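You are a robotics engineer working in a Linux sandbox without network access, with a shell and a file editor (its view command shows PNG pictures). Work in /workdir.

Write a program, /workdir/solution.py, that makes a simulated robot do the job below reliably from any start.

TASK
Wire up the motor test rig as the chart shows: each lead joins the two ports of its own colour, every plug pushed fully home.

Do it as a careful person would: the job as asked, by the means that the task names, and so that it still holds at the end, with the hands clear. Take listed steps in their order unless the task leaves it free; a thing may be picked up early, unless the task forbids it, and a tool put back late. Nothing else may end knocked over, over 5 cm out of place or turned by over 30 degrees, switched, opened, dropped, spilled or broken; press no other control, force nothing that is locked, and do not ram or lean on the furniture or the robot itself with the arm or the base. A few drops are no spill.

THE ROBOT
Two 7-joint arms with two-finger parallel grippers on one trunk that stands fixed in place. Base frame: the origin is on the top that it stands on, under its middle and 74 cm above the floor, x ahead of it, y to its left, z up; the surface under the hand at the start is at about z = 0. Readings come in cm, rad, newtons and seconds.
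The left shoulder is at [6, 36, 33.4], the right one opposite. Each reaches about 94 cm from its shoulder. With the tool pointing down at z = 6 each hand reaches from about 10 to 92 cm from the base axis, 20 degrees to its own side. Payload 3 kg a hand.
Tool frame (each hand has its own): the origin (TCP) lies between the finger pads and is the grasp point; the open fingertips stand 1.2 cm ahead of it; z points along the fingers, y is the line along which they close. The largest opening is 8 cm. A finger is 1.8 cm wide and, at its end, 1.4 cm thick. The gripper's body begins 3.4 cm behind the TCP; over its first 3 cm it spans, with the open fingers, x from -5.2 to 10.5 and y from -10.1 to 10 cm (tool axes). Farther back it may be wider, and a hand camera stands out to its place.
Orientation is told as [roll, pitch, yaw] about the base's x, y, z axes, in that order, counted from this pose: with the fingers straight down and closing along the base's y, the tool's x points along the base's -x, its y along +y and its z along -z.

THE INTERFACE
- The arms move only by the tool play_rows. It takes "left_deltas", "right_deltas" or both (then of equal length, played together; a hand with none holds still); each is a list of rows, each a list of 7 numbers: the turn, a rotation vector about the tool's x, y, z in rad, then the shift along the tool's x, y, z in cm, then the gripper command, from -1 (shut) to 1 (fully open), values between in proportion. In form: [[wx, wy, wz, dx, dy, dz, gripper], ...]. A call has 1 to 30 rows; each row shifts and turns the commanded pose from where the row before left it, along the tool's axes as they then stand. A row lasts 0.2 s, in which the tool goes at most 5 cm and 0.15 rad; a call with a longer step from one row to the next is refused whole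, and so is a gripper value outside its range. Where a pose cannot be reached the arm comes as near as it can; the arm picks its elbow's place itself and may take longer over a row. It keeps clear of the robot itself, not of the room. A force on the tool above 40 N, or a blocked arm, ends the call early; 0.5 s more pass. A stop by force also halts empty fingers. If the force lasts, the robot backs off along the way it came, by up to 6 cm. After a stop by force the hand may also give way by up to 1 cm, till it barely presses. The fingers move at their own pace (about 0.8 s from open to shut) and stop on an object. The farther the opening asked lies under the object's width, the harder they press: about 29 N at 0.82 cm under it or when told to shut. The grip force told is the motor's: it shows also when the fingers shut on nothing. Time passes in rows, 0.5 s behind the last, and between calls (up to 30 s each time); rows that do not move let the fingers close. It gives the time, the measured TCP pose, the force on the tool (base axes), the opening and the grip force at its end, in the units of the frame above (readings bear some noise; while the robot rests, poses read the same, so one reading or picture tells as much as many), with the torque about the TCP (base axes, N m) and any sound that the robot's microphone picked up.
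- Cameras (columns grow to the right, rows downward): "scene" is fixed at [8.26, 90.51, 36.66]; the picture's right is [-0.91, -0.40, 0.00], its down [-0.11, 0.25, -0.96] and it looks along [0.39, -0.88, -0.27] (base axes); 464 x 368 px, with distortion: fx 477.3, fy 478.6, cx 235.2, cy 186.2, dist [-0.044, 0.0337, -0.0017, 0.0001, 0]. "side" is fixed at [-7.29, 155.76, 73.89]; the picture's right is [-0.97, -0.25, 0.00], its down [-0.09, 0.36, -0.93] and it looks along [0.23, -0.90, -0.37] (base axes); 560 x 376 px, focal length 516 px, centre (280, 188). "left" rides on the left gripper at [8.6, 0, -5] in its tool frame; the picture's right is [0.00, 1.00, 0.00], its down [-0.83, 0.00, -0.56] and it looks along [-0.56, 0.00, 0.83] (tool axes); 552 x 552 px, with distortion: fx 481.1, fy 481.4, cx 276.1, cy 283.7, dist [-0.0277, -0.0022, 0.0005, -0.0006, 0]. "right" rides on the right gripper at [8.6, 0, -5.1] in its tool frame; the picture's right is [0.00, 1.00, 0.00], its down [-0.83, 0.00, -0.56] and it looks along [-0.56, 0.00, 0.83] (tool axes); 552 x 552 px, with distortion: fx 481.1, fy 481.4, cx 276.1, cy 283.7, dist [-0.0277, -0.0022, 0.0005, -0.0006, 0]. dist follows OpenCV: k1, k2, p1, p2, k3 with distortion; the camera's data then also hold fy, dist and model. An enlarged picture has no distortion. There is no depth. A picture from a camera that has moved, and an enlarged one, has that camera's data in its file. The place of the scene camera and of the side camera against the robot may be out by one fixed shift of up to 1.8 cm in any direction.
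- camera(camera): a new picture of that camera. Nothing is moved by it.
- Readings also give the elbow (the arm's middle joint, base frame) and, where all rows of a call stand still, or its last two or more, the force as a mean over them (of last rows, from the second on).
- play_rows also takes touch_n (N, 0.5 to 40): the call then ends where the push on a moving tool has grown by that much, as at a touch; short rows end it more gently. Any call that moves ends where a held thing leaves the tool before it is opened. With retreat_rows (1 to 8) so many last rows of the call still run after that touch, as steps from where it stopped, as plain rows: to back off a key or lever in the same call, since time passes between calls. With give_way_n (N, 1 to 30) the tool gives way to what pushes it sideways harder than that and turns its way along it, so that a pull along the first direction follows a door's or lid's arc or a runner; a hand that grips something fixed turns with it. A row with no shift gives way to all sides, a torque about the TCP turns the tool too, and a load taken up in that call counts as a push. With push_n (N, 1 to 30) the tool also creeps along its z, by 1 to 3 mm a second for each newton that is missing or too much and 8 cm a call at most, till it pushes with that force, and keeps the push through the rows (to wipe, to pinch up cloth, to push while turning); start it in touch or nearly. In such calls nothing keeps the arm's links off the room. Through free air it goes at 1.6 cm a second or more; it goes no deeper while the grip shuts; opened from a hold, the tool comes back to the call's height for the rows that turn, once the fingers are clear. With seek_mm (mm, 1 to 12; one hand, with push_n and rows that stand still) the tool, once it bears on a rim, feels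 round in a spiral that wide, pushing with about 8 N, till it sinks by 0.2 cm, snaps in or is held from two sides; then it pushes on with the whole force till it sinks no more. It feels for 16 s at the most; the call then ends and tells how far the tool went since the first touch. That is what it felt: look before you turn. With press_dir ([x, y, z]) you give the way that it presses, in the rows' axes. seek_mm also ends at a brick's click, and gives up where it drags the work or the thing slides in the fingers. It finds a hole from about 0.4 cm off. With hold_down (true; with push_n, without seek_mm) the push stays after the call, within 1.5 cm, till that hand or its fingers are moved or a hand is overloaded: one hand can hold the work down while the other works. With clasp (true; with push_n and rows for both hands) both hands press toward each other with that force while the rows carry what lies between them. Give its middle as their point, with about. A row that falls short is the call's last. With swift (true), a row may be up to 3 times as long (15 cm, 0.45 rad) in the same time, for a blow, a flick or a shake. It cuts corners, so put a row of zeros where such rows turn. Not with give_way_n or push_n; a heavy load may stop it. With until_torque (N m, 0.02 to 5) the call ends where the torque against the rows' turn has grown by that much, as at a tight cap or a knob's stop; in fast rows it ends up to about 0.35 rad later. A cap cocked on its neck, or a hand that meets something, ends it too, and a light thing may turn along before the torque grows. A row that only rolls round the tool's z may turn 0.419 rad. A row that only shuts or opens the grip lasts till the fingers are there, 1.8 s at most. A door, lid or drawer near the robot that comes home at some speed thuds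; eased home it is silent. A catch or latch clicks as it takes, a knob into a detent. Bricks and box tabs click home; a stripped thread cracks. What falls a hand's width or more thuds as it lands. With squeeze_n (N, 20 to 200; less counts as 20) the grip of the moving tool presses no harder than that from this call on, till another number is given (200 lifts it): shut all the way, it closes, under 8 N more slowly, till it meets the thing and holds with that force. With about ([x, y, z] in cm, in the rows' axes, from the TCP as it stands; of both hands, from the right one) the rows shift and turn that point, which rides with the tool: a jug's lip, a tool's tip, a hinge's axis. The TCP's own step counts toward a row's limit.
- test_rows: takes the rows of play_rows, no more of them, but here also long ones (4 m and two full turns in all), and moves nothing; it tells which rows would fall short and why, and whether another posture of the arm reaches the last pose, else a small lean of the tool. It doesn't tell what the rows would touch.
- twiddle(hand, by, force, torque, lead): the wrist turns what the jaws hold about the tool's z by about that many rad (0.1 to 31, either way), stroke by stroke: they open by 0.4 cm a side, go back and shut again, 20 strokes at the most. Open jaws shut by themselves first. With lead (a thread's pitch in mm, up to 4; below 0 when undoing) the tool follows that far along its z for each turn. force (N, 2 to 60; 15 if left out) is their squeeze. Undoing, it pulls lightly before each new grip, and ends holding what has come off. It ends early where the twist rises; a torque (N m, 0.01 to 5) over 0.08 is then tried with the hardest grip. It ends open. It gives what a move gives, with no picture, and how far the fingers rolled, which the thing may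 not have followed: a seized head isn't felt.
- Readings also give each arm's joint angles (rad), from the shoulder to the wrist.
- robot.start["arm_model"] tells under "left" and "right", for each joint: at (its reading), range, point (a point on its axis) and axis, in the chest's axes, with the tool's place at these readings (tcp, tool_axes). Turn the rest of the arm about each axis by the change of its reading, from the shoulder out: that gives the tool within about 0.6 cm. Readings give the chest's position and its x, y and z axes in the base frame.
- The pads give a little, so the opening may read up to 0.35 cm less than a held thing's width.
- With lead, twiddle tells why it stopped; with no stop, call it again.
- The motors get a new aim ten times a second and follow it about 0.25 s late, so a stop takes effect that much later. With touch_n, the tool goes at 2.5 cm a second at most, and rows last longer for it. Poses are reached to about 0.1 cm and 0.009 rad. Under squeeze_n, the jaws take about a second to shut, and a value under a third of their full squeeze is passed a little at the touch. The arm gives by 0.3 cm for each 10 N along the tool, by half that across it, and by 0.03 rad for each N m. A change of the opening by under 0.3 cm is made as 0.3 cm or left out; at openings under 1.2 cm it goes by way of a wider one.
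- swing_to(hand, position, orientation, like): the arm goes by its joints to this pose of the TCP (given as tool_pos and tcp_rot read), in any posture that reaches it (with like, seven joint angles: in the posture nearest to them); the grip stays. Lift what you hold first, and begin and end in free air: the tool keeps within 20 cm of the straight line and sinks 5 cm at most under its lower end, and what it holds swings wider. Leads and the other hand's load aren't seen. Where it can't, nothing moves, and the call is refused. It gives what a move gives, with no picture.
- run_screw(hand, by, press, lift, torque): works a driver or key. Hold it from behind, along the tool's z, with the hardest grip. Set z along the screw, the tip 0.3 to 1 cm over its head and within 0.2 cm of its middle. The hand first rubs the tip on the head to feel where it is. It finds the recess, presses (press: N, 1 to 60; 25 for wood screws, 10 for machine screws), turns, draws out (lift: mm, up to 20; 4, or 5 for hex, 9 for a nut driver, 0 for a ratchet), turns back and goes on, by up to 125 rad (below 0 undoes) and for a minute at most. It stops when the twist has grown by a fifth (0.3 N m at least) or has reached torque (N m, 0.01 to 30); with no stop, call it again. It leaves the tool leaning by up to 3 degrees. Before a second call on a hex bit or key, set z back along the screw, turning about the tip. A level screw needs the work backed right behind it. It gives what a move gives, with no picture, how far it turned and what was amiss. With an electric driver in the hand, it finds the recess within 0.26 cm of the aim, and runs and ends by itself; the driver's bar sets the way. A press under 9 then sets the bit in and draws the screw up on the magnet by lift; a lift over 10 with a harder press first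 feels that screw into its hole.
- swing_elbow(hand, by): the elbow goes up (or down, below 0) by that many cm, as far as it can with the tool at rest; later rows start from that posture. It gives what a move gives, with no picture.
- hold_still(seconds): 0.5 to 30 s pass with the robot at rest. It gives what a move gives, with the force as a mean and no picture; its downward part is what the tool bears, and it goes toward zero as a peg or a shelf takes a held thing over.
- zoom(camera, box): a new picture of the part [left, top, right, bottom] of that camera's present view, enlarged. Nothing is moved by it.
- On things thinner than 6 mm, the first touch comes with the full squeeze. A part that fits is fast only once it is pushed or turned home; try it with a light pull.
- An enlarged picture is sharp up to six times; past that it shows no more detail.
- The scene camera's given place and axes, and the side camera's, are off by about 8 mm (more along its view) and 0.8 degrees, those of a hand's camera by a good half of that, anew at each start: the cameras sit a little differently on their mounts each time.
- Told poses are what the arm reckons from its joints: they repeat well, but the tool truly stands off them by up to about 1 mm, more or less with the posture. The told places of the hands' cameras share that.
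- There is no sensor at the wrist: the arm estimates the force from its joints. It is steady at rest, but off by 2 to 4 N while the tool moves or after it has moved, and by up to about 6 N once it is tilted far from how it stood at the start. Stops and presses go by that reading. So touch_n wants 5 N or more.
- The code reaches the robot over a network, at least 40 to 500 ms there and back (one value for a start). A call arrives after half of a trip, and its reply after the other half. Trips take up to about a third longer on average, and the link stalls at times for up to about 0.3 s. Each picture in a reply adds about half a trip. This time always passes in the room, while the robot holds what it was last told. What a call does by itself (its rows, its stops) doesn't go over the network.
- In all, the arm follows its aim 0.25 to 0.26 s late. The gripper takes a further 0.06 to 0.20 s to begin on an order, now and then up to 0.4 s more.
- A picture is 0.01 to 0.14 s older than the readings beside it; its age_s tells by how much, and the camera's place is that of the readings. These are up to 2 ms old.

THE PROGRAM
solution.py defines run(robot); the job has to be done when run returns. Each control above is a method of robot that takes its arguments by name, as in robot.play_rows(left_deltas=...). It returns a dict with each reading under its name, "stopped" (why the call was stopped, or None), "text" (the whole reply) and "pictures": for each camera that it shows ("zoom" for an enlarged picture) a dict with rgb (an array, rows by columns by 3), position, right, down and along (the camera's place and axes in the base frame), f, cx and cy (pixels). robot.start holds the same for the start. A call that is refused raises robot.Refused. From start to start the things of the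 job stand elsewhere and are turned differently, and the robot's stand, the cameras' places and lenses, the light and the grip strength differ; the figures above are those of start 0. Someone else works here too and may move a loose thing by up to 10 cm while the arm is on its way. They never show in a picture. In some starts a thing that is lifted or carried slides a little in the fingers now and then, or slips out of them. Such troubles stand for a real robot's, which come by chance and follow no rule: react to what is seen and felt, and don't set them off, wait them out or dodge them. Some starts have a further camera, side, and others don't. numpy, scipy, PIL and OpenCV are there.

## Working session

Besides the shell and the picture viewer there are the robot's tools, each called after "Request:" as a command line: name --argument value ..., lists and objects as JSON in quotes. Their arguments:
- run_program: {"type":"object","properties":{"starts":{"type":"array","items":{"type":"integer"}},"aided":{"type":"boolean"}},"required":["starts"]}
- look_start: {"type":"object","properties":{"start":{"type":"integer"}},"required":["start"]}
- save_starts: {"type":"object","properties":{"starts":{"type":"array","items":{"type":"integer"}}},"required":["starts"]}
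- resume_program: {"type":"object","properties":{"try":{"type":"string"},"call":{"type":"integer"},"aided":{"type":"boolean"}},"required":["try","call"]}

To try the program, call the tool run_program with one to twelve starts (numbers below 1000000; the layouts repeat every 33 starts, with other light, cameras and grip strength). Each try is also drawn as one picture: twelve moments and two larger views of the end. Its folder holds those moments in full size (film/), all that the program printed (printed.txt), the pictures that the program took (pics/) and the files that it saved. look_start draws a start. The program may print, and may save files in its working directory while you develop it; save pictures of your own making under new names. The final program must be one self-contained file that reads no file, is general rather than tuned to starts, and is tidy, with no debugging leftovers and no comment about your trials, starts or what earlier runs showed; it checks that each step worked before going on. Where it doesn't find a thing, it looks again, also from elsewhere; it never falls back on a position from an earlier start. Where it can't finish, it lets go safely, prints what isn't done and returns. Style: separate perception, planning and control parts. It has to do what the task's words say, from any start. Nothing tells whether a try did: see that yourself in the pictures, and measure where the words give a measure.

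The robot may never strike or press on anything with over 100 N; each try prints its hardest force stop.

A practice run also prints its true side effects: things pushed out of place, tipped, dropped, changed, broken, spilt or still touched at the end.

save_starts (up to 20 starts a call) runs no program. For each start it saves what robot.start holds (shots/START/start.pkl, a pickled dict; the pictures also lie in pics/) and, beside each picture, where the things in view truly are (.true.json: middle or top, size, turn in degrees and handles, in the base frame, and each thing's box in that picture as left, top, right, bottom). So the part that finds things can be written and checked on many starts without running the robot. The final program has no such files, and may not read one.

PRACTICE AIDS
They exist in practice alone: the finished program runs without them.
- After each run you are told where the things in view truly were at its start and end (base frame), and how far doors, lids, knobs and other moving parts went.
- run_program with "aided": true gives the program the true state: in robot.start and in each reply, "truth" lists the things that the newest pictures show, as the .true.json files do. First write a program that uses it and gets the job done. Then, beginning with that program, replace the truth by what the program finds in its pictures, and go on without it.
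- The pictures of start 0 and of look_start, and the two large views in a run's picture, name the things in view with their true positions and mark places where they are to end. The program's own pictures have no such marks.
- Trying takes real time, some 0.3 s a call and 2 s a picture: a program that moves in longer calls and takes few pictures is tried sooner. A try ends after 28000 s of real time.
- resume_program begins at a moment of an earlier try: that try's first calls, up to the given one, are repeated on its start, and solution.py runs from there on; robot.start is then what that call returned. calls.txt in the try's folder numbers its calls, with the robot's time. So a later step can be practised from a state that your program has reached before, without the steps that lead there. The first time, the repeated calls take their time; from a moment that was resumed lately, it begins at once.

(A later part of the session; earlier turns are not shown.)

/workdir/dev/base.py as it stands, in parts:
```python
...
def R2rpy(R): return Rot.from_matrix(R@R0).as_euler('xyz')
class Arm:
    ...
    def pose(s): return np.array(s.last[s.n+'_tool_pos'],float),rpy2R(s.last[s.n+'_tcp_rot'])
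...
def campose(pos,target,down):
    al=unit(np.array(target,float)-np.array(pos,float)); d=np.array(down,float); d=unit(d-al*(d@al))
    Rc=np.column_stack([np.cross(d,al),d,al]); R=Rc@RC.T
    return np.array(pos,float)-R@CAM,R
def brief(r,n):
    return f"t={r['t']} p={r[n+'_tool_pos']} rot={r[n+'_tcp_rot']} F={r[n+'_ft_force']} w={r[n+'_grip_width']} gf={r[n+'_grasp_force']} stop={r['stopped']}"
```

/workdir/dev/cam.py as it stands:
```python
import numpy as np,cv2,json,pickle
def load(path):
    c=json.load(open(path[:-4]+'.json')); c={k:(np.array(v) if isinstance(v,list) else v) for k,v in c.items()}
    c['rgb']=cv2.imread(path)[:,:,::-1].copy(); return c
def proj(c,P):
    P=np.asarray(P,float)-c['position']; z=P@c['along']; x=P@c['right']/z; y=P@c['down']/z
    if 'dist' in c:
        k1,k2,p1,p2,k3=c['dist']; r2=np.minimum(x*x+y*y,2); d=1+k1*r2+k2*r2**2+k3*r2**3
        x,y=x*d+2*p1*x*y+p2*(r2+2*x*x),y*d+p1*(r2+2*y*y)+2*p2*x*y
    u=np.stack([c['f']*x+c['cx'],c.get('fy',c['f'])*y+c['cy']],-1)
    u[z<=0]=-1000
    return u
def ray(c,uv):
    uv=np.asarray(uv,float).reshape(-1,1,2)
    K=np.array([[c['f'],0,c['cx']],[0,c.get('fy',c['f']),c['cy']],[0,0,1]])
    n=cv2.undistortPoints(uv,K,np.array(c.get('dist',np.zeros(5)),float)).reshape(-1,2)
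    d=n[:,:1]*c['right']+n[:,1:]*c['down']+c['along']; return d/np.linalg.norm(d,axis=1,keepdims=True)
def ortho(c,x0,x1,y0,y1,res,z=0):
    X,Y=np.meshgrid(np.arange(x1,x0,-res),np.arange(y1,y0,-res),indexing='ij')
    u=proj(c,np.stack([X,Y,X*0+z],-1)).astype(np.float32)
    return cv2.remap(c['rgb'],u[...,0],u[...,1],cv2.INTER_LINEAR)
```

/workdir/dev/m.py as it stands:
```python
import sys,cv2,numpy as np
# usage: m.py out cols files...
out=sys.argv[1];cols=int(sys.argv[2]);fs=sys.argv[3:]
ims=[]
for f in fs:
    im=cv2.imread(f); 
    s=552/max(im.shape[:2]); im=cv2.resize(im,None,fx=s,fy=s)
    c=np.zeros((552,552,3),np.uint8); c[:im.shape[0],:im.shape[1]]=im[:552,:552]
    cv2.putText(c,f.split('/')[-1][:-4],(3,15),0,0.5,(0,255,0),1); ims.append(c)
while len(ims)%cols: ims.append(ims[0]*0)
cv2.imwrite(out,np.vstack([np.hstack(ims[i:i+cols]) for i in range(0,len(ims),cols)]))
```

View /workdir/dev/a.png

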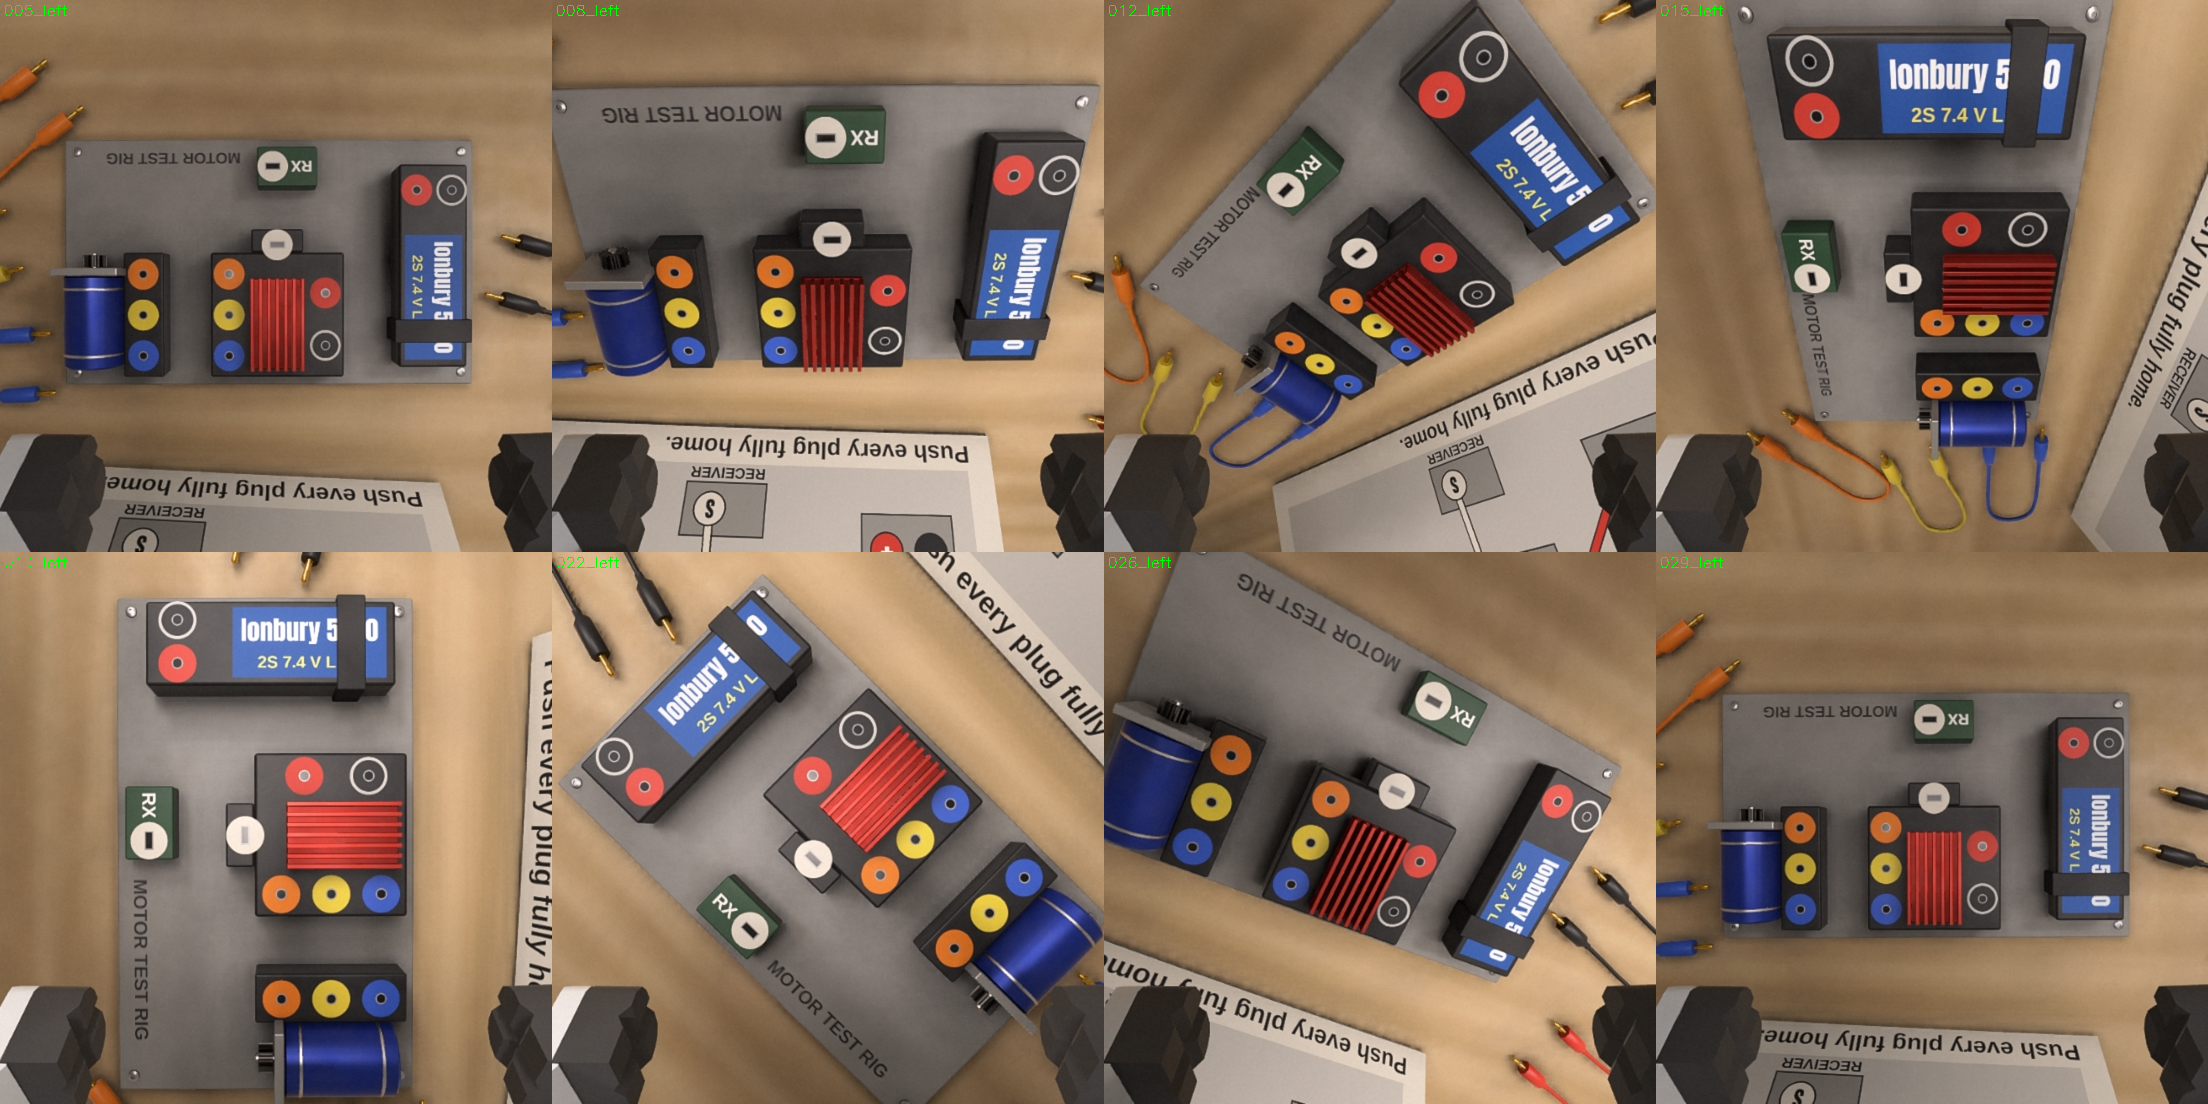

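```bash
cd /workdir; cat > dev/ba0.py <<'E'
import sys; sys.path.insert(0,'/workdir/dev')
from cam import *
from scipy.spatial.transform import Rotation as Rot
from scipy.optimize import least_squares
from scipy.ndimage import map_coordinates
np.set_printoptions(precision=3,suppress=True,linewidth=150)
log=pickle.load(open('runs/007_start0/cal.pkl','rb'))[:14]
names='mB mY mO cB cY cO cK cR cW rW bR bK'.split()
P=np.array([(2.8,-5.9),(0,-5.9),(-2.8,-5.9),(2.8,0),(0,0),(-2.8,0),(2.1,6.6),(-1.6,6.6),(-4.9,3.3),(-10.2,3.0),(-8.7,12.9),(-8.7,15.3)])+[37.4,0.7]
P=np.c_[P,np.full(12,3.0)]
def corr(c,e):
    c=dict(c); R=np.column_stack([c['right'],c['down'],c['along']]); c['position']=c['position']+R@e[:3]
    R=R@Rot.from_rotvec(e[3:]).as_matrix(); c['right'],c['down'],c['along']=R.T; return c
def disc(c,p,rng,R=1.05):
    im=cv2.GaussianBlur(c['rgb'].astype(np.float32),(0,0),0.7)
    a=np.linspace(0,2*np.pi,48,endpoint=False); D=np.c_[np.cos(a),np.sin(a),0*a]
    def samp(X):
        u=proj(c,X); return np.stack([map_coordinates(im[...,k],[u[...,1],u[...,0]],order=1) for k in range(3)],-1)
    if rng>0:
        g=np.arange(-rng,rng+.01,.07); O=np.stack(np.meshgrid(g,g,[0]),-1).reshape(-1,3)+p
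        d=samp(O[:,None]+D*(R-.1)).max(-1)-samp(O[:,None]+D*(R+.1)).max(-1)
        p=O[np.argmax(np.minimum(d,40).mean(1))]
    for it in range(2):
        r=np.arange(R-.16,R+.161,.01); S=samp(p+D[:,None]*r[:,None]).max(-1)
        G=np.maximum(-np.gradient(S,axis=1),0); G=np.maximum(G-.4*G.max(1,keepdims=True),0)
        rr=(G*r).sum(1)/(G.sum(1)+1e-6)
        f=least_squares(lambda x:D[:,:2]@x[:2]+x[2]-rr,[0,0,R],loss='cauchy',f_scale=.01)
        p=p+[f.x[0],f.x[1],0]
    return proj(c,p[None])[0],f.x[2],np.mean(abs(f.fun)<.03)
E={'left':np.zeros(6),'right':np.zeros(6)}
for rng in (0.9,0.3,0):
    obs=[]
    for i,(n,r,c) in enumerate(log):
        for j in range(12):
            u,rad,q=disc(corr(c,E[n]),P[j],rng)
            if q>.7 and u.min()>20 and u.max()<530: obs.append((i,j,u,rad))
    def res(x):
        Ee={'left':x[:6],'right':x[6:12]};Q=x[12:].reshape(-1,3)
        cs=[corr(c,Ee[n]) for n,r,c in log]
        return np.concatenate([proj(cs[i],Q[j][None])[0]-u for i,j,u,_ in obs])
    f=least_squares(res,np.r_[E['left'],E['right'],P.ravel()],loss='soft_l1',f_scale=1)
    E={'left':f.x[:6],'right':f.x[6:12]};P=f.x[12:].reshape(-1,3)
    print(len(obs),np.sqrt(np.mean(f.fun**2)),E)
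for j in range(12): print(names[j],P[j],P[j]-P[4],np.median([o[3] for o in obs if o[1]==j]))
R=f.fun.reshape(-1,2)
for i in range(len(log)):
    m=np.array([o[0]==i for o in obs]); print(i,m.sum(),R[m].mean(0),R[m].std(0))
for n,r,c in log:
    Rt=Rot.from_euler('xyz',r[n+'_tcp_rot']).as_matrix()@np.diag([-1,1,-1])
    print(n,Rt.T@(c['position']-r[n+'_tool_pos']),Rt.T@c['along'],Rt.T@c['right'])
pickle.dump((E,P),open('dev/ba0.pkl','wb'))
E
python3 dev/ba0.py
```

```text
167 0.7374729373181825 {'left': array([-0.434,  0.053,  0.171, -0.011,  0.001,  0.003]), 'right': array([ 0.506,  0.142, -0.627,  0.004, -0.015, -0.003])}
166 0.7393265419815873 {'left': array([-0.435,  0.053,  0.168, -0.011,  0.001,  0.002]), 'right': array([ 0.506,  0.142, -0.631,  0.004, -0.015, -0.004])}
166 0.7370641350674825 {'left': array([-0.434,  0.053,  0.171, -0.011,  0.001,  0.002]), 'right': array([ 0.508,  0.142, -0.628,  0.004, -0.015, -0.004])}
mB [40.415 -5.642  2.639] [ 2.828 -5.949 -0.013] 1.0735611580935207
mY [37.583 -5.635  2.641] [-0.004 -5.943 -0.012] 1.0789518321810014
mO [34.758 -5.63   2.64 ] [-2.83  -5.938 -0.013] 1.07592544134073
cB [40.428  0.306  2.638] [ 2.841 -0.002 -0.014] 1.0754107406041462
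cY [37.587  0.308  2.653] [0. 0. 0.] 1.0736181277092487
cO [34.762  0.312  2.648] [-2.825  0.004 -0.005] 1.0730479570621825
cK [39.704  6.957  2.669] [2.117 6.649 0.016] 1.076036731042728
cR [36.071  6.959  2.666] [-1.516  6.651  0.014] 1.071329350451567
cW [32.749  3.635  2.654] [-4.839  3.327  0.002] 1.0741585464597967
rW [27.217  3.329  2.146] [-10.37    3.022  -0.506] 1.067293462484518
bR [29.021 13.181  2.977] [-8.567 12.873  0.325] 1.0701617865354547
bK [29.02  15.588  2.993] [-8.567 15.28   0.341] 1.0680362731524755
0 12 [-0.081  0.366] [0.119 0.174]
1 12 [0.178 0.114] [0.208 0.077]
2 11 [0.147 0.137] [0.264 0.131]
3 11 [ 0.311 -0.477] [0.278 0.105]
4 12 [-0.292 -1.237] [0.149 0.106]
5 12 [-1.222  0.15 ] [0.187 0.123]
6 12 [0.202 0.652] [0.22  0.219]
7 12 [0.515 0.004] [0.102 0.135]
8 12 [-0.329  0.278] [0.338 0.232]
9 12 [-1.525  1.003] [0.825 0.336]
10 12 [-0.167 -0.069] [0.785 0.14 ]
11 12 [ 0.692 -0.64 ] [0.905 0.252]
12 12 [ 0.009 -0.736] [0.333 0.216]
13 12 [1.427 0.287] [0.285 0.603]
left [ 8.619 -0.056 -4.919] [-0.561  0.001  0.828] [ 0.     1.    -0.001]
left [ 8.696 -0.09  -4.939] [-0.562  0.     0.827] [-0.001  1.    -0.001]
left [ 8.628 -0.073 -4.917] [-0.561 -0.002  0.828] [-0.002  1.     0.002]
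left [ 8.532 -0.069 -4.932] [-0.561 -0.002  0.828] [-0.002  1.     0.001]
left [ 8.473 -0.059 -4.986] [-0.562 -0.001  0.827] [-0.001  1.     0.   ]
left [ 8.489  0.012 -5.003] [-0.562 -0.001  0.827] [-0.001  1.     0.001]
left [ 8.719 -0.064 -4.941] [-0.562  0.001  0.827] [-0.001  1.    -0.002]
left [ 8.609 -0.079 -4.955] [-0.561  0.001  0.828] [ 0.     1.    -0.001]
right [ 8.596  0.07  -4.943] [-0.562 -0.     0.827] [-0.001  1.    -0.   ]
right [ 8.647  0.034 -4.961] [-0.561  0.001  0.828] [-0.001  1.    -0.002]
right [ 8.637  0.021 -4.988] [-0.562  0.001  0.827] [-0.     1.    -0.001]
right [ 8.58   0.024 -5.006] [-0.563 -0.     0.826] [-0.001  1.    -0.   ]
right [ 8.525  0.04  -5.003] [-0.563  0.     0.827] [0.001 1.    0.   ]
right [ 8.535  0.019 -5.009] [-0.563 -0.     0.826] [-0.001  1.    -0.001]
```

```bash
cd /workdir; sed -n 40,52p runs/007_start0/calls.txt; cat dev/base.py > solution.py; cat >> solution.py <<'E'
def run(robot):
    L=Arm(robot,'left'); A=Arm(robot,'right')
    print(brief(A.last,'right'),A.last['right_joint angles'])
    T=np.array([35,4,3.]); s=-1
    p,R=campose([30,4-8*s,30],T,[1,0.5*s,0])
    print(p,R2rpy(R))
    rows=A.rows(*A.pose(),p,R,1.0)
    t=robot.test_rows(right_deltas=rows); print(t)
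    for i in range(0,len(rows),3):
        r=robot.play_rows(right_deltas=rows[i:i+3]); print(brief(r,'right'),r['right_joint angles'],r['right_elbow'],r['text'].split('chest axes')[1][50:])
    print([k for k in dir(robot) if not k.startswith('_')])
E
```

```text
40 50.7 s hold_still
41 50.8 s camera
42 52.8 s play_rows
43 53.9 s hold_still
44 54.0 s camera
45 59.0 s play_rows
46 60.2 s hold_still
47 60.2 s camera
48 61.1 s play_rows
49 62.2 s hold_still
50 62.3 s camera
51 63.1 s play_rows
52 66.2 s play_rows
```

Request:
resume_program --try "runs/007_start0" --call 46

```text
start 0: the program ran to its end; ended at 64 s after 6 calls; force stops 0; side effects: none; picture: runs/008_start0/film.png
truly, at the start (base frame, cm): red lead middle [49.9, 33.1, 0.3]; red plug middle [45.2, 26.7, 0.6], turned 162.0 degrees; red plug middle [49.3, 25.2, 0.6], turned 162.0 degrees; black lead middle [37.0, 29.1, 0.3]; black plug middle [32.7, 22.3, 0.6], turned 165.0 degrees; black plug middle [37.0, 21.1, 0.6], turned 166.0 degrees; blue lead middle [42.1, -22.8, 0.3]; yellow lead middle [35.1, -25.2, 0.3]; yellow plug middle [30.8, -18.5, 0.6], turned -162.0 degrees; yellow plug middle [35.0, -17.2, 0.6], turned -162.0 degrees; orange lead middle [27.0, -19.9, 0.3]; orange plug middle [20.6, -15.2, 0.6], turned -140.0 degrees; orange plug middle [24.0, -12.4, 0.6], turned -140.0 degrees; white lead middle [23.7, 34.5, 0.3]; white plug middle [21.5, 27.1, 0.6], turned -129.0 degrees; white plug middle [25.9, 27.1, 0.6], turned -163.0 degrees
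truly, at the end (base frame, cm): red lead middle [49.9, 33.1, 0.3]; red plug middle [45.2, 26.7, 0.6], turned 162.0 degrees; red plug middle [49.3, 25.2, 0.6], turned 162.0 degrees; black lead middle [37.0, 29.1, 0.3]; black plug middle [32.7, 22.3, 0.6], turned 165.0 degrees; black plug middle [37.0, 21.1, 0.6], turned 166.0 degrees; blue lead middle [42.1, -22.8, 0.3]; blue plug middle [39.4, -15.3, 0.6], turned -174.0 degrees; blue plug middle [43.7, -15.0, 0.6], turned -174.0 degrees; yellow lead middle [35.1, -25.2, 0.3]; yellow plug middle [30.8, -18.5, 0.6], turned -162.0 degrees; yellow plug middle [35.0, -17.2, 0.6], turned -162.0 degrees; orange lead middle [27.0, -19.9, 0.3]; orange plug middle [20.6, -15.2, 0.6], turned -140.0 degrees; orange plug middle [24.0, -12.4, 0.6], turned -140.0 degrees; white lead middle [23.7, 34.5, 0.3]
t=60.2 p=[33.37, 7.37, 21.74] rot=[-0.21, 0.55, 1.113] F=[0.9, 0.0, 0.5] w=8.0 gf=0.1 stop=None [2.154, 0.852, -1.285, 1.859, 0.433, 1.538, -0.524]
[35.3829413   7.83143833 22.74882591] [-0.18891324  0.30281423 -0.52060118]
{'stopped': None, 'text': 'right hand would fall short: row 1, 2, 3, 4, 5, 6, 7, 8, 9, 10, 11, 12, 13 (row 1: the arm would meet the other arm; short by 0.2 cm and 0.122 rad; another posture of the arm reaches the last pose)', 'right hand would fall short': 'row 1, 2, 3, 4, 5, 6, 7, 8, 9, 10, 11, 12, 13 (row 1: the arm would meet the other arm; short by 0.2 cm and 0.122 rad; another posture of the arm reaches the last pose)', 'pictures': {}}
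t=61.0 p=[33.37, 7.37, 21.73] rot=[-0.21, 0.55, 1.113] F=[0.9, 0.2, 0.4] w=8.0 gf=0.0 stop=None [2.154, 0.852, -1.285, 1.859, 0.433, 1.538, -0.524] [-1.28, -10.52, 52.51] 0]]
t=61.8 p=[33.37, 7.37, 21.73] rot=[-0.21, 0.55, 1.113] F=[1.1, 0.0, 0.3] w=8.0 gf=0.0 stop=None [2.154, 0.852, -1.285, 1.859, 0.433, 1.538, -0.524] [-1.28, -10.52, 52.51] 0]]
t=62.6 p=[33.37, 7.37, 21.73] rot=[-0.21, 0.55, 1.113] F=[1.1, 0.2, 0.3] w=8.0 gf=0.0 stop=None [2.154, 0.852, -1.285, 1.859, 0.433, 1.538, -0.524] [-1.28, -10.52, 52.51] 0]]
t=63.3 p=[33.37, 7.37, 21.73] rot=[-0.21, 0.55, 1.113] F=[1.0, 0.0, 0.4] w=8.0 gf=0.0 stop=None [2.155, 0.852, -1.285, 1.859, 0.433, 1.538, -0.524] [-1.28, -10.52, 52.51] 0]]
t=64.1 p=[33.37, 7.37, 21.73] rot=[-0.21, 0.55, 1.113] F=[0.9, 0.1, 0.4] w=8.0 gf=0.1 stop=None [2.154, 0.852, -1.285, 1.859, 0.433, 1.538, -0.524] [-1.28, -10.52, 52.51] 0]]
['Refused', 'start']
```

```bash
cd /workdir; cat > dev/kin0.py <<'E'
import numpy as np,pickle
from scipy.spatial.transform import Rotation as Rot
np.set_printoptions(precision=3,suppress=True,linewidth=150)
s=pickle.load(open('shots/0/start.pkl','rb'))
R0=np.diag([-1.,1,-1])
class K:
    def __init__(k,n):
        m=s['arm_model'][n]; c=np.array(s['chest position'])
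        k.at=np.array(m['at']);k.pt=np.array(m['point'])+c;k.ax=np.array(m['axis']);k.ax/=np.linalg.norm(k.ax,axis=1)[:,None];k.tcp=np.array(m['tcp'])+c;k.R=np.array(m['tool_axes']).T;k.rng=np.array(m['range'])
    def fk(k,q):
        R=np.eye(3);t=np.zeros(3);P=[];A=[]
        for i in range(7):
            P.append(R@k.pt[i]+t);A.append(R@k.ax[i])
            Ri=Rot.from_rotvec(k.ax[i]*(q[i]-k.at[i])).as_matrix()
            t=t+R@(k.pt[i]-Ri@k.pt[i]);R=R@Ri
        return R@k.tcp+t,R@k.R,np.array(P),np.array(A)
    def step(k,q,p,R):
        for it in range(6):
            pp,RR,P,A=k.fk(q)
            J=np.vstack([np.cross(A,pp-P).T/100,A.T]); e=np.r_[(p-pp)/100,Rot.from_matrix(R@RR.T).as_rotvec()]
            q=q+J.T@np.linalg.solve(J@J.T+1e-5*np.eye(6),e)
        return q
log=pickle.load(open('runs/007_start0/cal.pkl','rb'))[:14]
for n in ('left','right'):
    k=K(n); q=None
    for nn,r,c in log:
        if nn!=n: continue
        qr=np.array(r[n+'_joint angles']); p=np.array(r[n+'_tool_pos']);R=Rot.from_euler('xyz',r[n+'_tcp_rot']).as_matrix()@R0
        pf,Rf,P,A=k.fk(qr)
        if q is None: q=k.at.copy()
        p0,R1,_,_=k.fk(q); rv=Rot.from_matrix(R1.T@Rf).as_rotvec()
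        for t in np.linspace(0,1,30)[1:]: q=k.step(q,p0+t*(pf-p0),R1@Rot.from_rotvec(rv*t).as_matrix())
        print(n,pf-p,q-qr,k.fk(q)[2][3]-P[3],P[3])
        q=qr
E
python3 dev/kin0.py
```

```text
left [-0.014 -0.039 -0.021] [-0.013  0.001  0.013  0.    -0.001 -0.     0.001] [ 0.026  0.037 -0.002] [16.044 30.325 63.975]
left [ 0.012 -0.054  0.079] [-0.001 -0.     0.001 -0.     0.     0.    -0.   ] [-0.01  -0.008 -0.002] [ 2.775 32.484 65.725]
left [-0.005  0.003 -0.028] [-0.001 -0.     0.001 -0.     0.001  0.    -0.001] [-0.012 -0.013 -0.002] [-2.072 37.79  65.01 ]
left [-0.017 -0.042  0.045] [-0.002 -0.     0.002 -0.     0.001  0.    -0.001] [-0.013 -0.015 -0.001] [ 3.57  35.692 65.983]
left [-0.     0.001  0.004] [ 0.012 -0.001 -0.013  0.     0.003 -0.001 -0.002] [-0.076 -0.045  0.009] [15.94  25.003 62.523]
left [0.053 0.022 0.023] [ 0.004  0.    -0.004 -0.    -0.     0.     0.   ] [0.003 0.002 0.   ] [ 8.882 29.086 65.207]
left [0.046 0.013 0.046] [ 0.005 -0.    -0.005 -0.     0.     0.    -0.   ] [-0.004 -0.004  0.   ] [12.804 29.505 64.695]
left [-0.023 -0.003  0.023] [ 0.001 -0.    -0.001 -0.     0.     0.    -0.   ] [-0.002 -0.003  0.   ] [15.574 29.921 64.048]
right [ 0.049  0.005 -0.001] [-0.002  0.     0.002  0.    -0.    -0.     0.   ] [ 0.01  -0.011 -0.001] [ 18.796 -26.874  62.051]
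right [0.003 0.02  0.009] [ 0.002  0.    -0.002  0.    -0.    -0.     0.   ] [ 0.002 -0.002  0.   ] [  9.157 -29.937  65.353]
right [-0.054 -0.031  0.008] [ 0.006  0.    -0.007  0.    -0.003 -0.     0.002] [ 0.047 -0.037  0.004] [  4.033 -35.028  66.001]
right [-0.007 -0.005 -0.002] [ 0.006  0.    -0.006  0.    -0.001 -0.     0.001] [ 0.02  -0.018  0.001] [  7.894 -32.787  65.862]
right [-0.009  0.008  0.009] [ 0.015 -0.002 -0.017  0.     0.006 -0.002 -0.004] [-0.154  0.076  0.02 ] [ 17.573 -19.609  59.191]
right [-0.028 -0.005  0.033] [ 0.008 -0.001 -0.008  0.     0.001 -0.001 -0.001] [-0.042  0.015  0.003] [ 12.685 -24.025  63.059]
```

```bash
cd /workdir; grep -o '{"name": "wiring chart[^}]*}' shots/12/pics/*.true.json | head -2; cat > dev/lib1.py <<'E'
import numpy as np, cv2, pickle, time
from scipy.spatial.transform import Rotation as Rot
np.set_printoptions(precision=2,suppress=True,linewidth=160)
UP=np.array([0.,0,1]); FLIP=np.diag([-1.,1,-1]); D=np.pi/180
def unit(v): v=np.array(v,float); return v/np.linalg.norm(v)
def rotm(axis,ang):
    x,y,z=axis; K=np.array([[0,-z,y],[z,0,-x],[-y,x,0]]); return np.eye(3)+np.sin(ang)*K+(1-np.cos(ang))*K@K
def axes(pose): return Rot.from_euler('xyz',pose[3:6]).as_matrix()@FLIP
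def mkpose(p,R,yaw):
    e=Rot.from_matrix(R@FLIP).as_euler('xyz'); e[2]+=2*np.pi*np.round((yaw-e[2])/(2*np.pi)); return np.r_[p,e]
def P(x,y,z,yaw=0,pitch=0,roll=0): return np.array([x,y,z,roll*D,pitch*D,yaw*D])
def grip(w): return float(np.clip(w/4-1,-1,1))
class Kin:
    def __init__(k,s,n):
        m=s['arm_model'][n]; c=np.array(s['chest position']); C=np.array(s['chest axes']).T
        k.at=np.array(m['at']);k.pt=np.array(m['point'])@C.T+c;k.ax=np.array(m['axis'])@C.T;k.ax/=np.linalg.norm(k.ax,axis=1)[:,None];k.tcp=C@m['tcp']+c;k.R=C@np.array(m['tool_axes']).T;k.rng=np.array(m['range'])
    def fk(k,q):
        R=np.eye(3);t=np.zeros(3);Pp=[];A=[]
        for i in range(7):
            Pp.append(R@k.pt[i]+t);A.append(R@k.ax[i]); Ri=rotm(k.ax[i],q[i]-k.at[i])
            t=t+R@(k.pt[i]-Ri@k.pt[i]);R=R@Ri
        return R@k.tcp+t,R@k.R,np.array(Pp),np.array(A)
    def step(k,q,p,R):
        for it in range(3):
            pp,RR,Pp,A=k.fk(q)
            J=np.vstack([np.cross(A,pp-Pp).T/100,A.T]); e=np.r_[(p-pp)/100,Rot.from_matrix(R@RR.T).as_rotvec()]
            q=q+J.T@np.linalg.solve(J@J.T+1e-5*np.eye(6),e)
        return q
class Rig:
    def __init__(s,robot):
        s.r=robot; s.last=robot.start; s.yaw={'left':0,'right':0}; s.g={n:(1.0 if s.last[n+'_grip_width']>7 else -1.0 if s.last[n+'_grasp_force']>5 else grip(s.last[n+'_grip_width'])) for n in s.yaw}
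        s.yaw={'left':-1.5,'right':1.5}
        s.yaw={n:s.pose(n)[5] for n in s.yaw}
    def pose(s,n):
        v=np.r_[s.last[n+'_tool_pos'],s.last[n+'_tcp_rot']]; v[5]+=2*np.pi*np.round((s.yaw[n]-v[5])/(2*np.pi)); return v
    def take(s,r):
        s.last=r; s.yaw={n:s.pose(n)[5] for n in s.yaw}; return r
    def rows(s,goals,step=3.,rstep=.12):
        n=1
        for h,g in goals.items():
            d=g-s.pose(h); n=max(n,int(np.ceil(np.linalg.norm(d[:3])/step)),int(np.ceil(np.linalg.norm(d[3:])/rstep)))
        out={};path={}
        for h,g in goals.items():
            ps=np.linspace(s.pose(h),g,n+1); Rs=[axes(p) for p in ps]; path[h]=ps
            out[h+'_deltas']=[[*map(float,Rot.from_matrix(Rs[i].T@Rs[i+1]).as_rotvec()),*map(float,Rs[i].T@(ps[i+1,:3]-ps[i,:3])),s.g[h]] for i in range(n)]
        return out,path,n
    def go(s,goals,step=3.,rstep=.12,say='',**kw):
        out,path,n=s.rows(goals,step,rstep)
        for i in range(0,n,30):
            for h in goals: s.yaw[h]=path[h][min(i+30,n)][5]
            r=s.take(s.r.play_rows(**{k:v[i:i+30] for k,v in out.items()},**kw))
            if r['stopped']: break
        for h,g in goals.items():
            e=s.pose(h)-g
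            print(f"{say} {h} t={r['t']} {s.pose(h)[:3]} {s.pose(h)[3:]/D} F={r[h+'_ft_force']} w={r[h+'_grip_width']} q={np.array(r[h+'_joint angles'])}", 'SHORT '+str(e) if np.linalg.norm(e[:3])>.4 or np.linalg.norm(e[3:])>.03 else '', s.extra(r))
        return r
    def extra(s,r): return ' | '.join(r['text'].split('chest axes')[1].split('\n')[1:])
    def fingers(s,h,w,**kw):
        s.g[h]=grip(w); r=s.take(s.r.play_rows(**{h+'_deltas':[[0,0,0,0,0,0,s.g[h]]]},**kw)); print('grip',h,r[h+'_grip_width'],r[h+'_grasp_force'],s.extra(r)); return r
    def truth(s,cam,name):
        r=s.r.camera(camera=cam); T=[t for t in (r['truth']['things'] if isinstance(r['truth'],dict) else r['truth']) if t['name']==name]; print(T); return T
E
cat dev/lib1.py > solution.py; cat >> solution.py <<'E'
def run(robot):
    s=Rig(robot)
    s.fingers('right',3); s.fingers('left',3)
    s.go({'left':P(35,25,32,-90)})
    # blue plug, pointing +y
    c=np.array([39.4,-15.3,0.55]); a=np.array([-np.sin(6*D),np.cos(6*D),0]); yaw=-84
    g=c-0.2*a
    s.go({'right':P(40,-20,25,yaw,0)})
    s.go({'right':P(g[0],g[1],8,yaw,20)})
    th=20*D
    g=g-0.3*a
    s.go({'right':P(g[0],g[1],2.5,yaw,20)},step=2)
    s.go({'right':P(g[0],g[1],1.55,yaw,20)},step=.4,touch_n=8)
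    s.fingers('right',0)
    robot.camera(camera='right')
    s.go({'right':P(g[0],g[1]-3,30,yaw,20)},step=2)
    s.go({'right':P(22,-9,28,90,10)},step=2)
    for i in range(4):
        s.truth('right','blue plug')
        robot.hold_still(seconds=.5)
    s.go({'left':P(22,8,13,-90,-30)})
    s.truth('left','blue plug')
    robot.camera(camera='scene')
    robot.camera(camera='side')
E
```

```text
shots/12/pics/000_left.true.json:{"name": "wiring chart", "centre": [58.5, 2.8, 13.3], "size": [42.0, 19.3, 26.5], "yaw": -94.0, "tilt": 0, "foot_top_z": [0.0, 26.5], "box": [-11, 152, 194, 571]}
shots/12/pics/000_right.true.json:{"name": "wiring chart", "centre": [58.5, 2.8, 13.3], "size": [42.0, 19.3, 26.5], "yaw": -94.0, "tilt": 0, "foot_top_z": [0.0, 26.5], "box": [305, -4, 563, 299]}
```

Request:
run_program --starts '[0]' --aided true

```text
start 0: the program ran to its end; ended at 31 s after 23 calls; force stops 0; side effects: blue lead a is still touched; picture: runs/009_start0/film.png
truly, at the start (base frame, cm): red lead middle [49.9, 33.1, 0.3]; red plug middle [45.2, 26.7, 0.6], turned 162.0 degrees; red plug middle [49.3, 25.2, 0.6], turned 162.0 degrees; black lead middle [37.0, 29.1, 0.3]; black plug middle [32.7, 22.3, 0.6], turned 165.0 degrees; black plug middle [37.0, 21.1, 0.6], turned 166.0 degrees; blue lead middle [42.1, -22.8, 0.3]; yellow lead middle [35.1, -25.2, 0.3]; yellow plug middle [30.8, -18.5, 0.6], turned -162.0 degrees; yellow plug middle [35.0, -17.2, 0.6], turned -162.0 degrees; orange lead middle [27.0, -19.9, 0.3]; orange plug middle [20.6, -15.2, 0.6], turned -140.0 degrees; orange plug middle [24.0, -12.4, 0.6], turned -140.0 degrees; white lead middle [23.7, 34.5, 0.3]; white plug middle [21.5, 27.1, 0.6], turned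 -129.0 degrees; white plug middle [25.9, 27.1, 0.6], turned -163.0 degrees
truly, at the end (base frame, cm): red lead middle [49.9, 33.1, 0.3]; red plug middle [45.2, 26.7, 0.6], turned 162.0 degrees; red plug middle [49.3, 25.2, 0.6], turned 162.0 degrees; black lead middle [37.0, 29.1, 0.3]; black plug middle [32.7, 22.3, 0.6], turned 165.0 degrees; black plug middle [37.0, 21.1, 0.6], turned 166.0 degrees; blue lead middle [23.0, -2.4, 19.0]; blue plug middle [22.0, -9.2, 26.9], turned -89.0 degrees; blue plug middle [21.0, -2.3, 6.3], turned 123.0 degrees; yellow lead middle [35.1, -25.2, 0.3]; yellow plug middle [30.8, -18.5, 0.6], turned -162.0 degrees; yellow plug middle [35.0, -17.2, 0.6], turned -162.0 degrees; orange lead middle [27.0, -19.9, 0.3]; orange plug middle [20.6, -15.2, 0.6], turned -140.0 degrees; orange plug middle [24.0, -12.4, 0.6], turned -140.0 degrees; white lead middle [23.7, 34.5, 0.3]
grip right 3.01 0.1 
grip left 3.04 0.0 
 left t=5.9 [35.01 24.97 31.98] [  0.     0.   -90.13] F=[0.9, 1.6, 1.0] w=3.04 q=[ 0.34 -0.77  0.02  2.79  0.02  1.12 -1.22]  
 right t=9.1 [ 39.97 -19.97  25.  ] [  0.11  -0.11 -84.11] F=[2.3, -0.5, 0.4] w=3.01 q=[ 0.19 -0.43  0.26  2.73  0.14  0.83  1.8 ]  
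 right t=10.9 [ 39.35 -15.45   7.99] [  0.06  20.   -83.88] F=[0.7, -1.6, -0.8] w=3.01 q=[0.38 0.14 0.21 2.7  1.14 0.31 0.94]  
 right t=12.1 [ 39.4  -15.84   2.47] [  0.11  19.88 -83.88] F=[0.5, 0.6, 0.0] w=3.01 q=[0.33 0.36 0.26 2.6  1.41 0.23 0.65]  
 right t=13.3 [ 39.48 -15.8    1.59] [ -0.23  20.4  -84.  ] F=[1.1, 0.9, 0.0] w=3.01 q=[0.33 0.39 0.26 2.58 1.44 0.22 0.6 ]  
grip right 1.01 29.1 
 right t=18.1 [ 39.46 -18.7   30.06] [  0.11  19.88 -83.88] F=[1.3, -0.8, -2.5] w=1.01 q=[ 0.23 -0.54  0.12  2.71  0.5   0.94  1.51]  
 right t=23.9 [21.97 -8.87 27.96] [ 0.23 10.43 89.61] F=[1.6, -1.0, -0.2] w=1.01 q=[ 0.93 -0.58  0.15  2.74 -0.    1.14 -0.52]  
[{'name': 'blue plug', 'centre': [22.0, -9.2, 26.9], 'size': [1.1, 1.1, 4.7], 'yaw': -89.0, 'tilt': 80, 'foot_top_z': [25.9, 27.8]}, {'name': 'blue plug', 'centre': [26.4, -4.4, 6.4], 'size': [1.1, 1.1, 4.7], 'yaw': 117.0, 'tilt': 16, 'foot_top_z': [4.0, 8.9]}]
[{'name': 'blue plug', 'centre': [22.0, -9.2, 26.9], 'size': [1.1, 1.1, 4.7], 'yaw': -89.0, 'tilt': 80, 'foot_top_z': [25.9, 27.8]}, {'name': 'blue plug', 'centre': [23.0, -2.9, 6.1], 'size': [1.1, 1.1, 4.7], 'yaw': 120.0, 'tilt': 9, 'foot_top_z': [3.7, 8.6]}]
[{'name': 'blue plug', 'centre': [22.0, -9.2, 26.9], 'size': [1.1, 1.1, 4.7], 'yaw': -89.0, 'tilt': 80, 'foot_top_z': [25.9, 27.8]}, {'name': 'blue plug', 'centre': [21.9, -2.5, 6.2], 'size': [1.1, 1.1, 4.7], 'yaw': 122.0, 'tilt': 9, 'foot_top_z': [3.8, 8.6]}]
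[{'name': 'blue plug', 'centre': [22.0, -9.2, 26.9], 'size': [1.1, 1.1, 4.7], 'yaw': -89.0, 'tilt': 80, 'foot_top_z': [25.9, 27.8]}, {'name': 'blue plug', 'centre': [21.1, -2.3, 6.3], 'size': [1.1, 1.1, 4.7], 'yaw': 123.0, 'tilt': 10, 'foot_top_z': [3.9, 8.7]}]
 left t=31.2 [26.15 13.29 19.06] [ -0.11 -20.   -90.13] F=[0.5, 2.6, 1.0] w=3.04 q=[-0.26 -1.39  1.24  3.03  1.57  1.49 -1.76] SHORT [ 4.15  5.29  6.06 -0.    0.17 -0.  ] 
[{'name': 'blue plug', 'centre': [22.0, -9.2, 26.9], 'size': [1.1, 1.1, 4.7], 'yaw': -89.0, 'tilt': 80, 'foot_top_z': [25.9, 27.8]}, {'name': 'blue plug', 'centre': [21.0, -2.3, 6.3], 'size': [1.1, 1.1, 4.7], 'yaw': 123.0, 'tilt': 10, 'foot_top_z': [3.9, 8.7]}]
```

```bash
cd /workdir; cat > dev/last.sh <<'E'
#!/bin/bash
# last.sh cols [first n]
d=$(ls -dt /workdir/runs/* | head -1); echo $d
cat $d/printed.txt | cut -c1-420
python3 /workdir/dev/m.py /workdir/dev/a.png ${1:-3} $(ls $d/pics/*.png | grep -v 000_ | tail -${2:-12})
E
chmod +x dev/last.sh; dev/last.sh 4
```

```text
/workdir/runs/009_start0
grip right 3.01 0.1 
grip left 3.04 0.0 
 left t=5.9 [35.01 24.97 31.98] [  0.     0.   -90.13] F=[0.9, 1.6, 1.0] w=3.04 q=[ 0.34 -0.77  0.02  2.79  0.02  1.12 -1.22]  
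 right t=9.1 [ 39.97 -19.97  25.  ] [  0.11  -0.11 -84.11] F=[2.3, -0.5, 0.4] w=3.01 q=[ 0.19 -0.43  0.26  2.73  0.14  0.83  1.8 ]  
 right t=10.9 [ 39.35 -15.45   7.99] [  0.06  20.   -83.88] F=[0.7, -1.6, -0.8] w=3.01 q=[0.38 0.14 0.21 2.7  1.14 0.31 0.94]  
 right t=12.1 [ 39.4  -15.84   2.47] [  0.11  19.88 -83.88] F=[0.5, 0.6, 0.0] w=3.01 q=[0.33 0.36 0.26 2.6  1.41 0.23 0.65]  
 right t=13.3 [ 39.48 -15.8    1.59] [ -0.23  20.4  -84.  ] F=[1.1, 0.9, 0.0] w=3.01 q=[0.33 0.39 0.26 2.58 1.44 0.22 0.6 ]  
grip right 1.01 29.1 
 right t=18.1 [ 39.46 -18.7   30.06] [  0.11  19.88 -83.88] F=[1.3, -0.8, -2.5] w=1.01 q=[ 0.23 -0.54  0.12  2.71  0.5   0.94  1.51]  
 right t=23.9 [21.97 -8.87 27.96] [ 0.23 10.43 89.61] F=[1.6, -1.0, -0.2] w=1.01 q=[ 0.93 -0.58  0.15  2.74 -0.    1.14 -0.52]  
[{'name': 'blue plug', 'centre': [22.0, -9.2, 26.9], 'size': [1.1, 1.1, 4.7], 'yaw': -89.0, 'tilt': 80, 'foot_top_z': [25.9, 27.8]}, {'name': 'blue plug', 'centre': [26.4, -4.4, 6.4], 'size': [1.1, 1.1, 4.7], 'yaw': 117.0, 'tilt': 16, 'foot_top_z': [4.0, 8.9]}]
[{'name': 'blue plug', 'centre': [22.0, -9.2, 26.9], 'size': [1.1, 1.1, 4.7], 'yaw': -89.0, 'tilt': 80, 'foot_top_z': [25.9, 27.8]}, {'name': 'blue plug', 'centre': [23.0, -2.9, 6.1], 'size': [1.1, 1.1, 4.7], 'yaw': 120.0, 'tilt': 9, 'foot_top_z': [3.7, 8.6]}]
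[{'name': 'blue plug', 'centre': [22.0, -9.2, 26.9], 'size': [1.1, 1.1, 4.7], 'yaw': -89.0, 'tilt': 80, 'foot_top_z': [25.9, 27.8]}, {'name': 'blue plug', 'centre': [21.9, -2.5, 6.2], 'size': [1.1, 1.1, 4.7], 'yaw': 122.0, 'tilt': 9, 'foot_top_z': [3.8, 8.6]}]
[{'name': 'blue plug', 'centre': [22.0, -9.2, 26.9], 'size': [1.1, 1.1, 4.7], 'yaw': -89.0, 'tilt': 80, 'foot_top_z': [25.9, 27.8]}, {'name': 'blue plug', 'centre': [21.1, -2.3, 6.3], 'size': [1.1, 1.1, 4.7], 'yaw': 123.0, 'tilt': 10, 'foot_top_z': [3.9, 8.7]}]
 left t=31.2 [26.15 13.29 19.06] [ -0.11 -20.   -90.13] F=[0.5, 2.6, 1.0] w=3.04 q=[-0.26 -1.39  1.24  3.03  1.57  1.49 -1.76] SHORT [ 4.15  5.29  6.06 -0.    0.17 -0.  ] 
[{'name': 'blue plug', 'centre': [22.0, -9.2, 26.9], 'size': [1.1, 1.1, 4.7], 'yaw': -89.0, 'tilt': 80, 'foot_top_z': [25.9, 27.8]}, {'name': 'blue plug', 'centre': [21.0, -2.3, 6.3], 'size': [1.1, 1.1, 4.7], 'yaw': 123.0, 'tilt': 10, 'foot_top_z': [3.9, 8.7]}]
```

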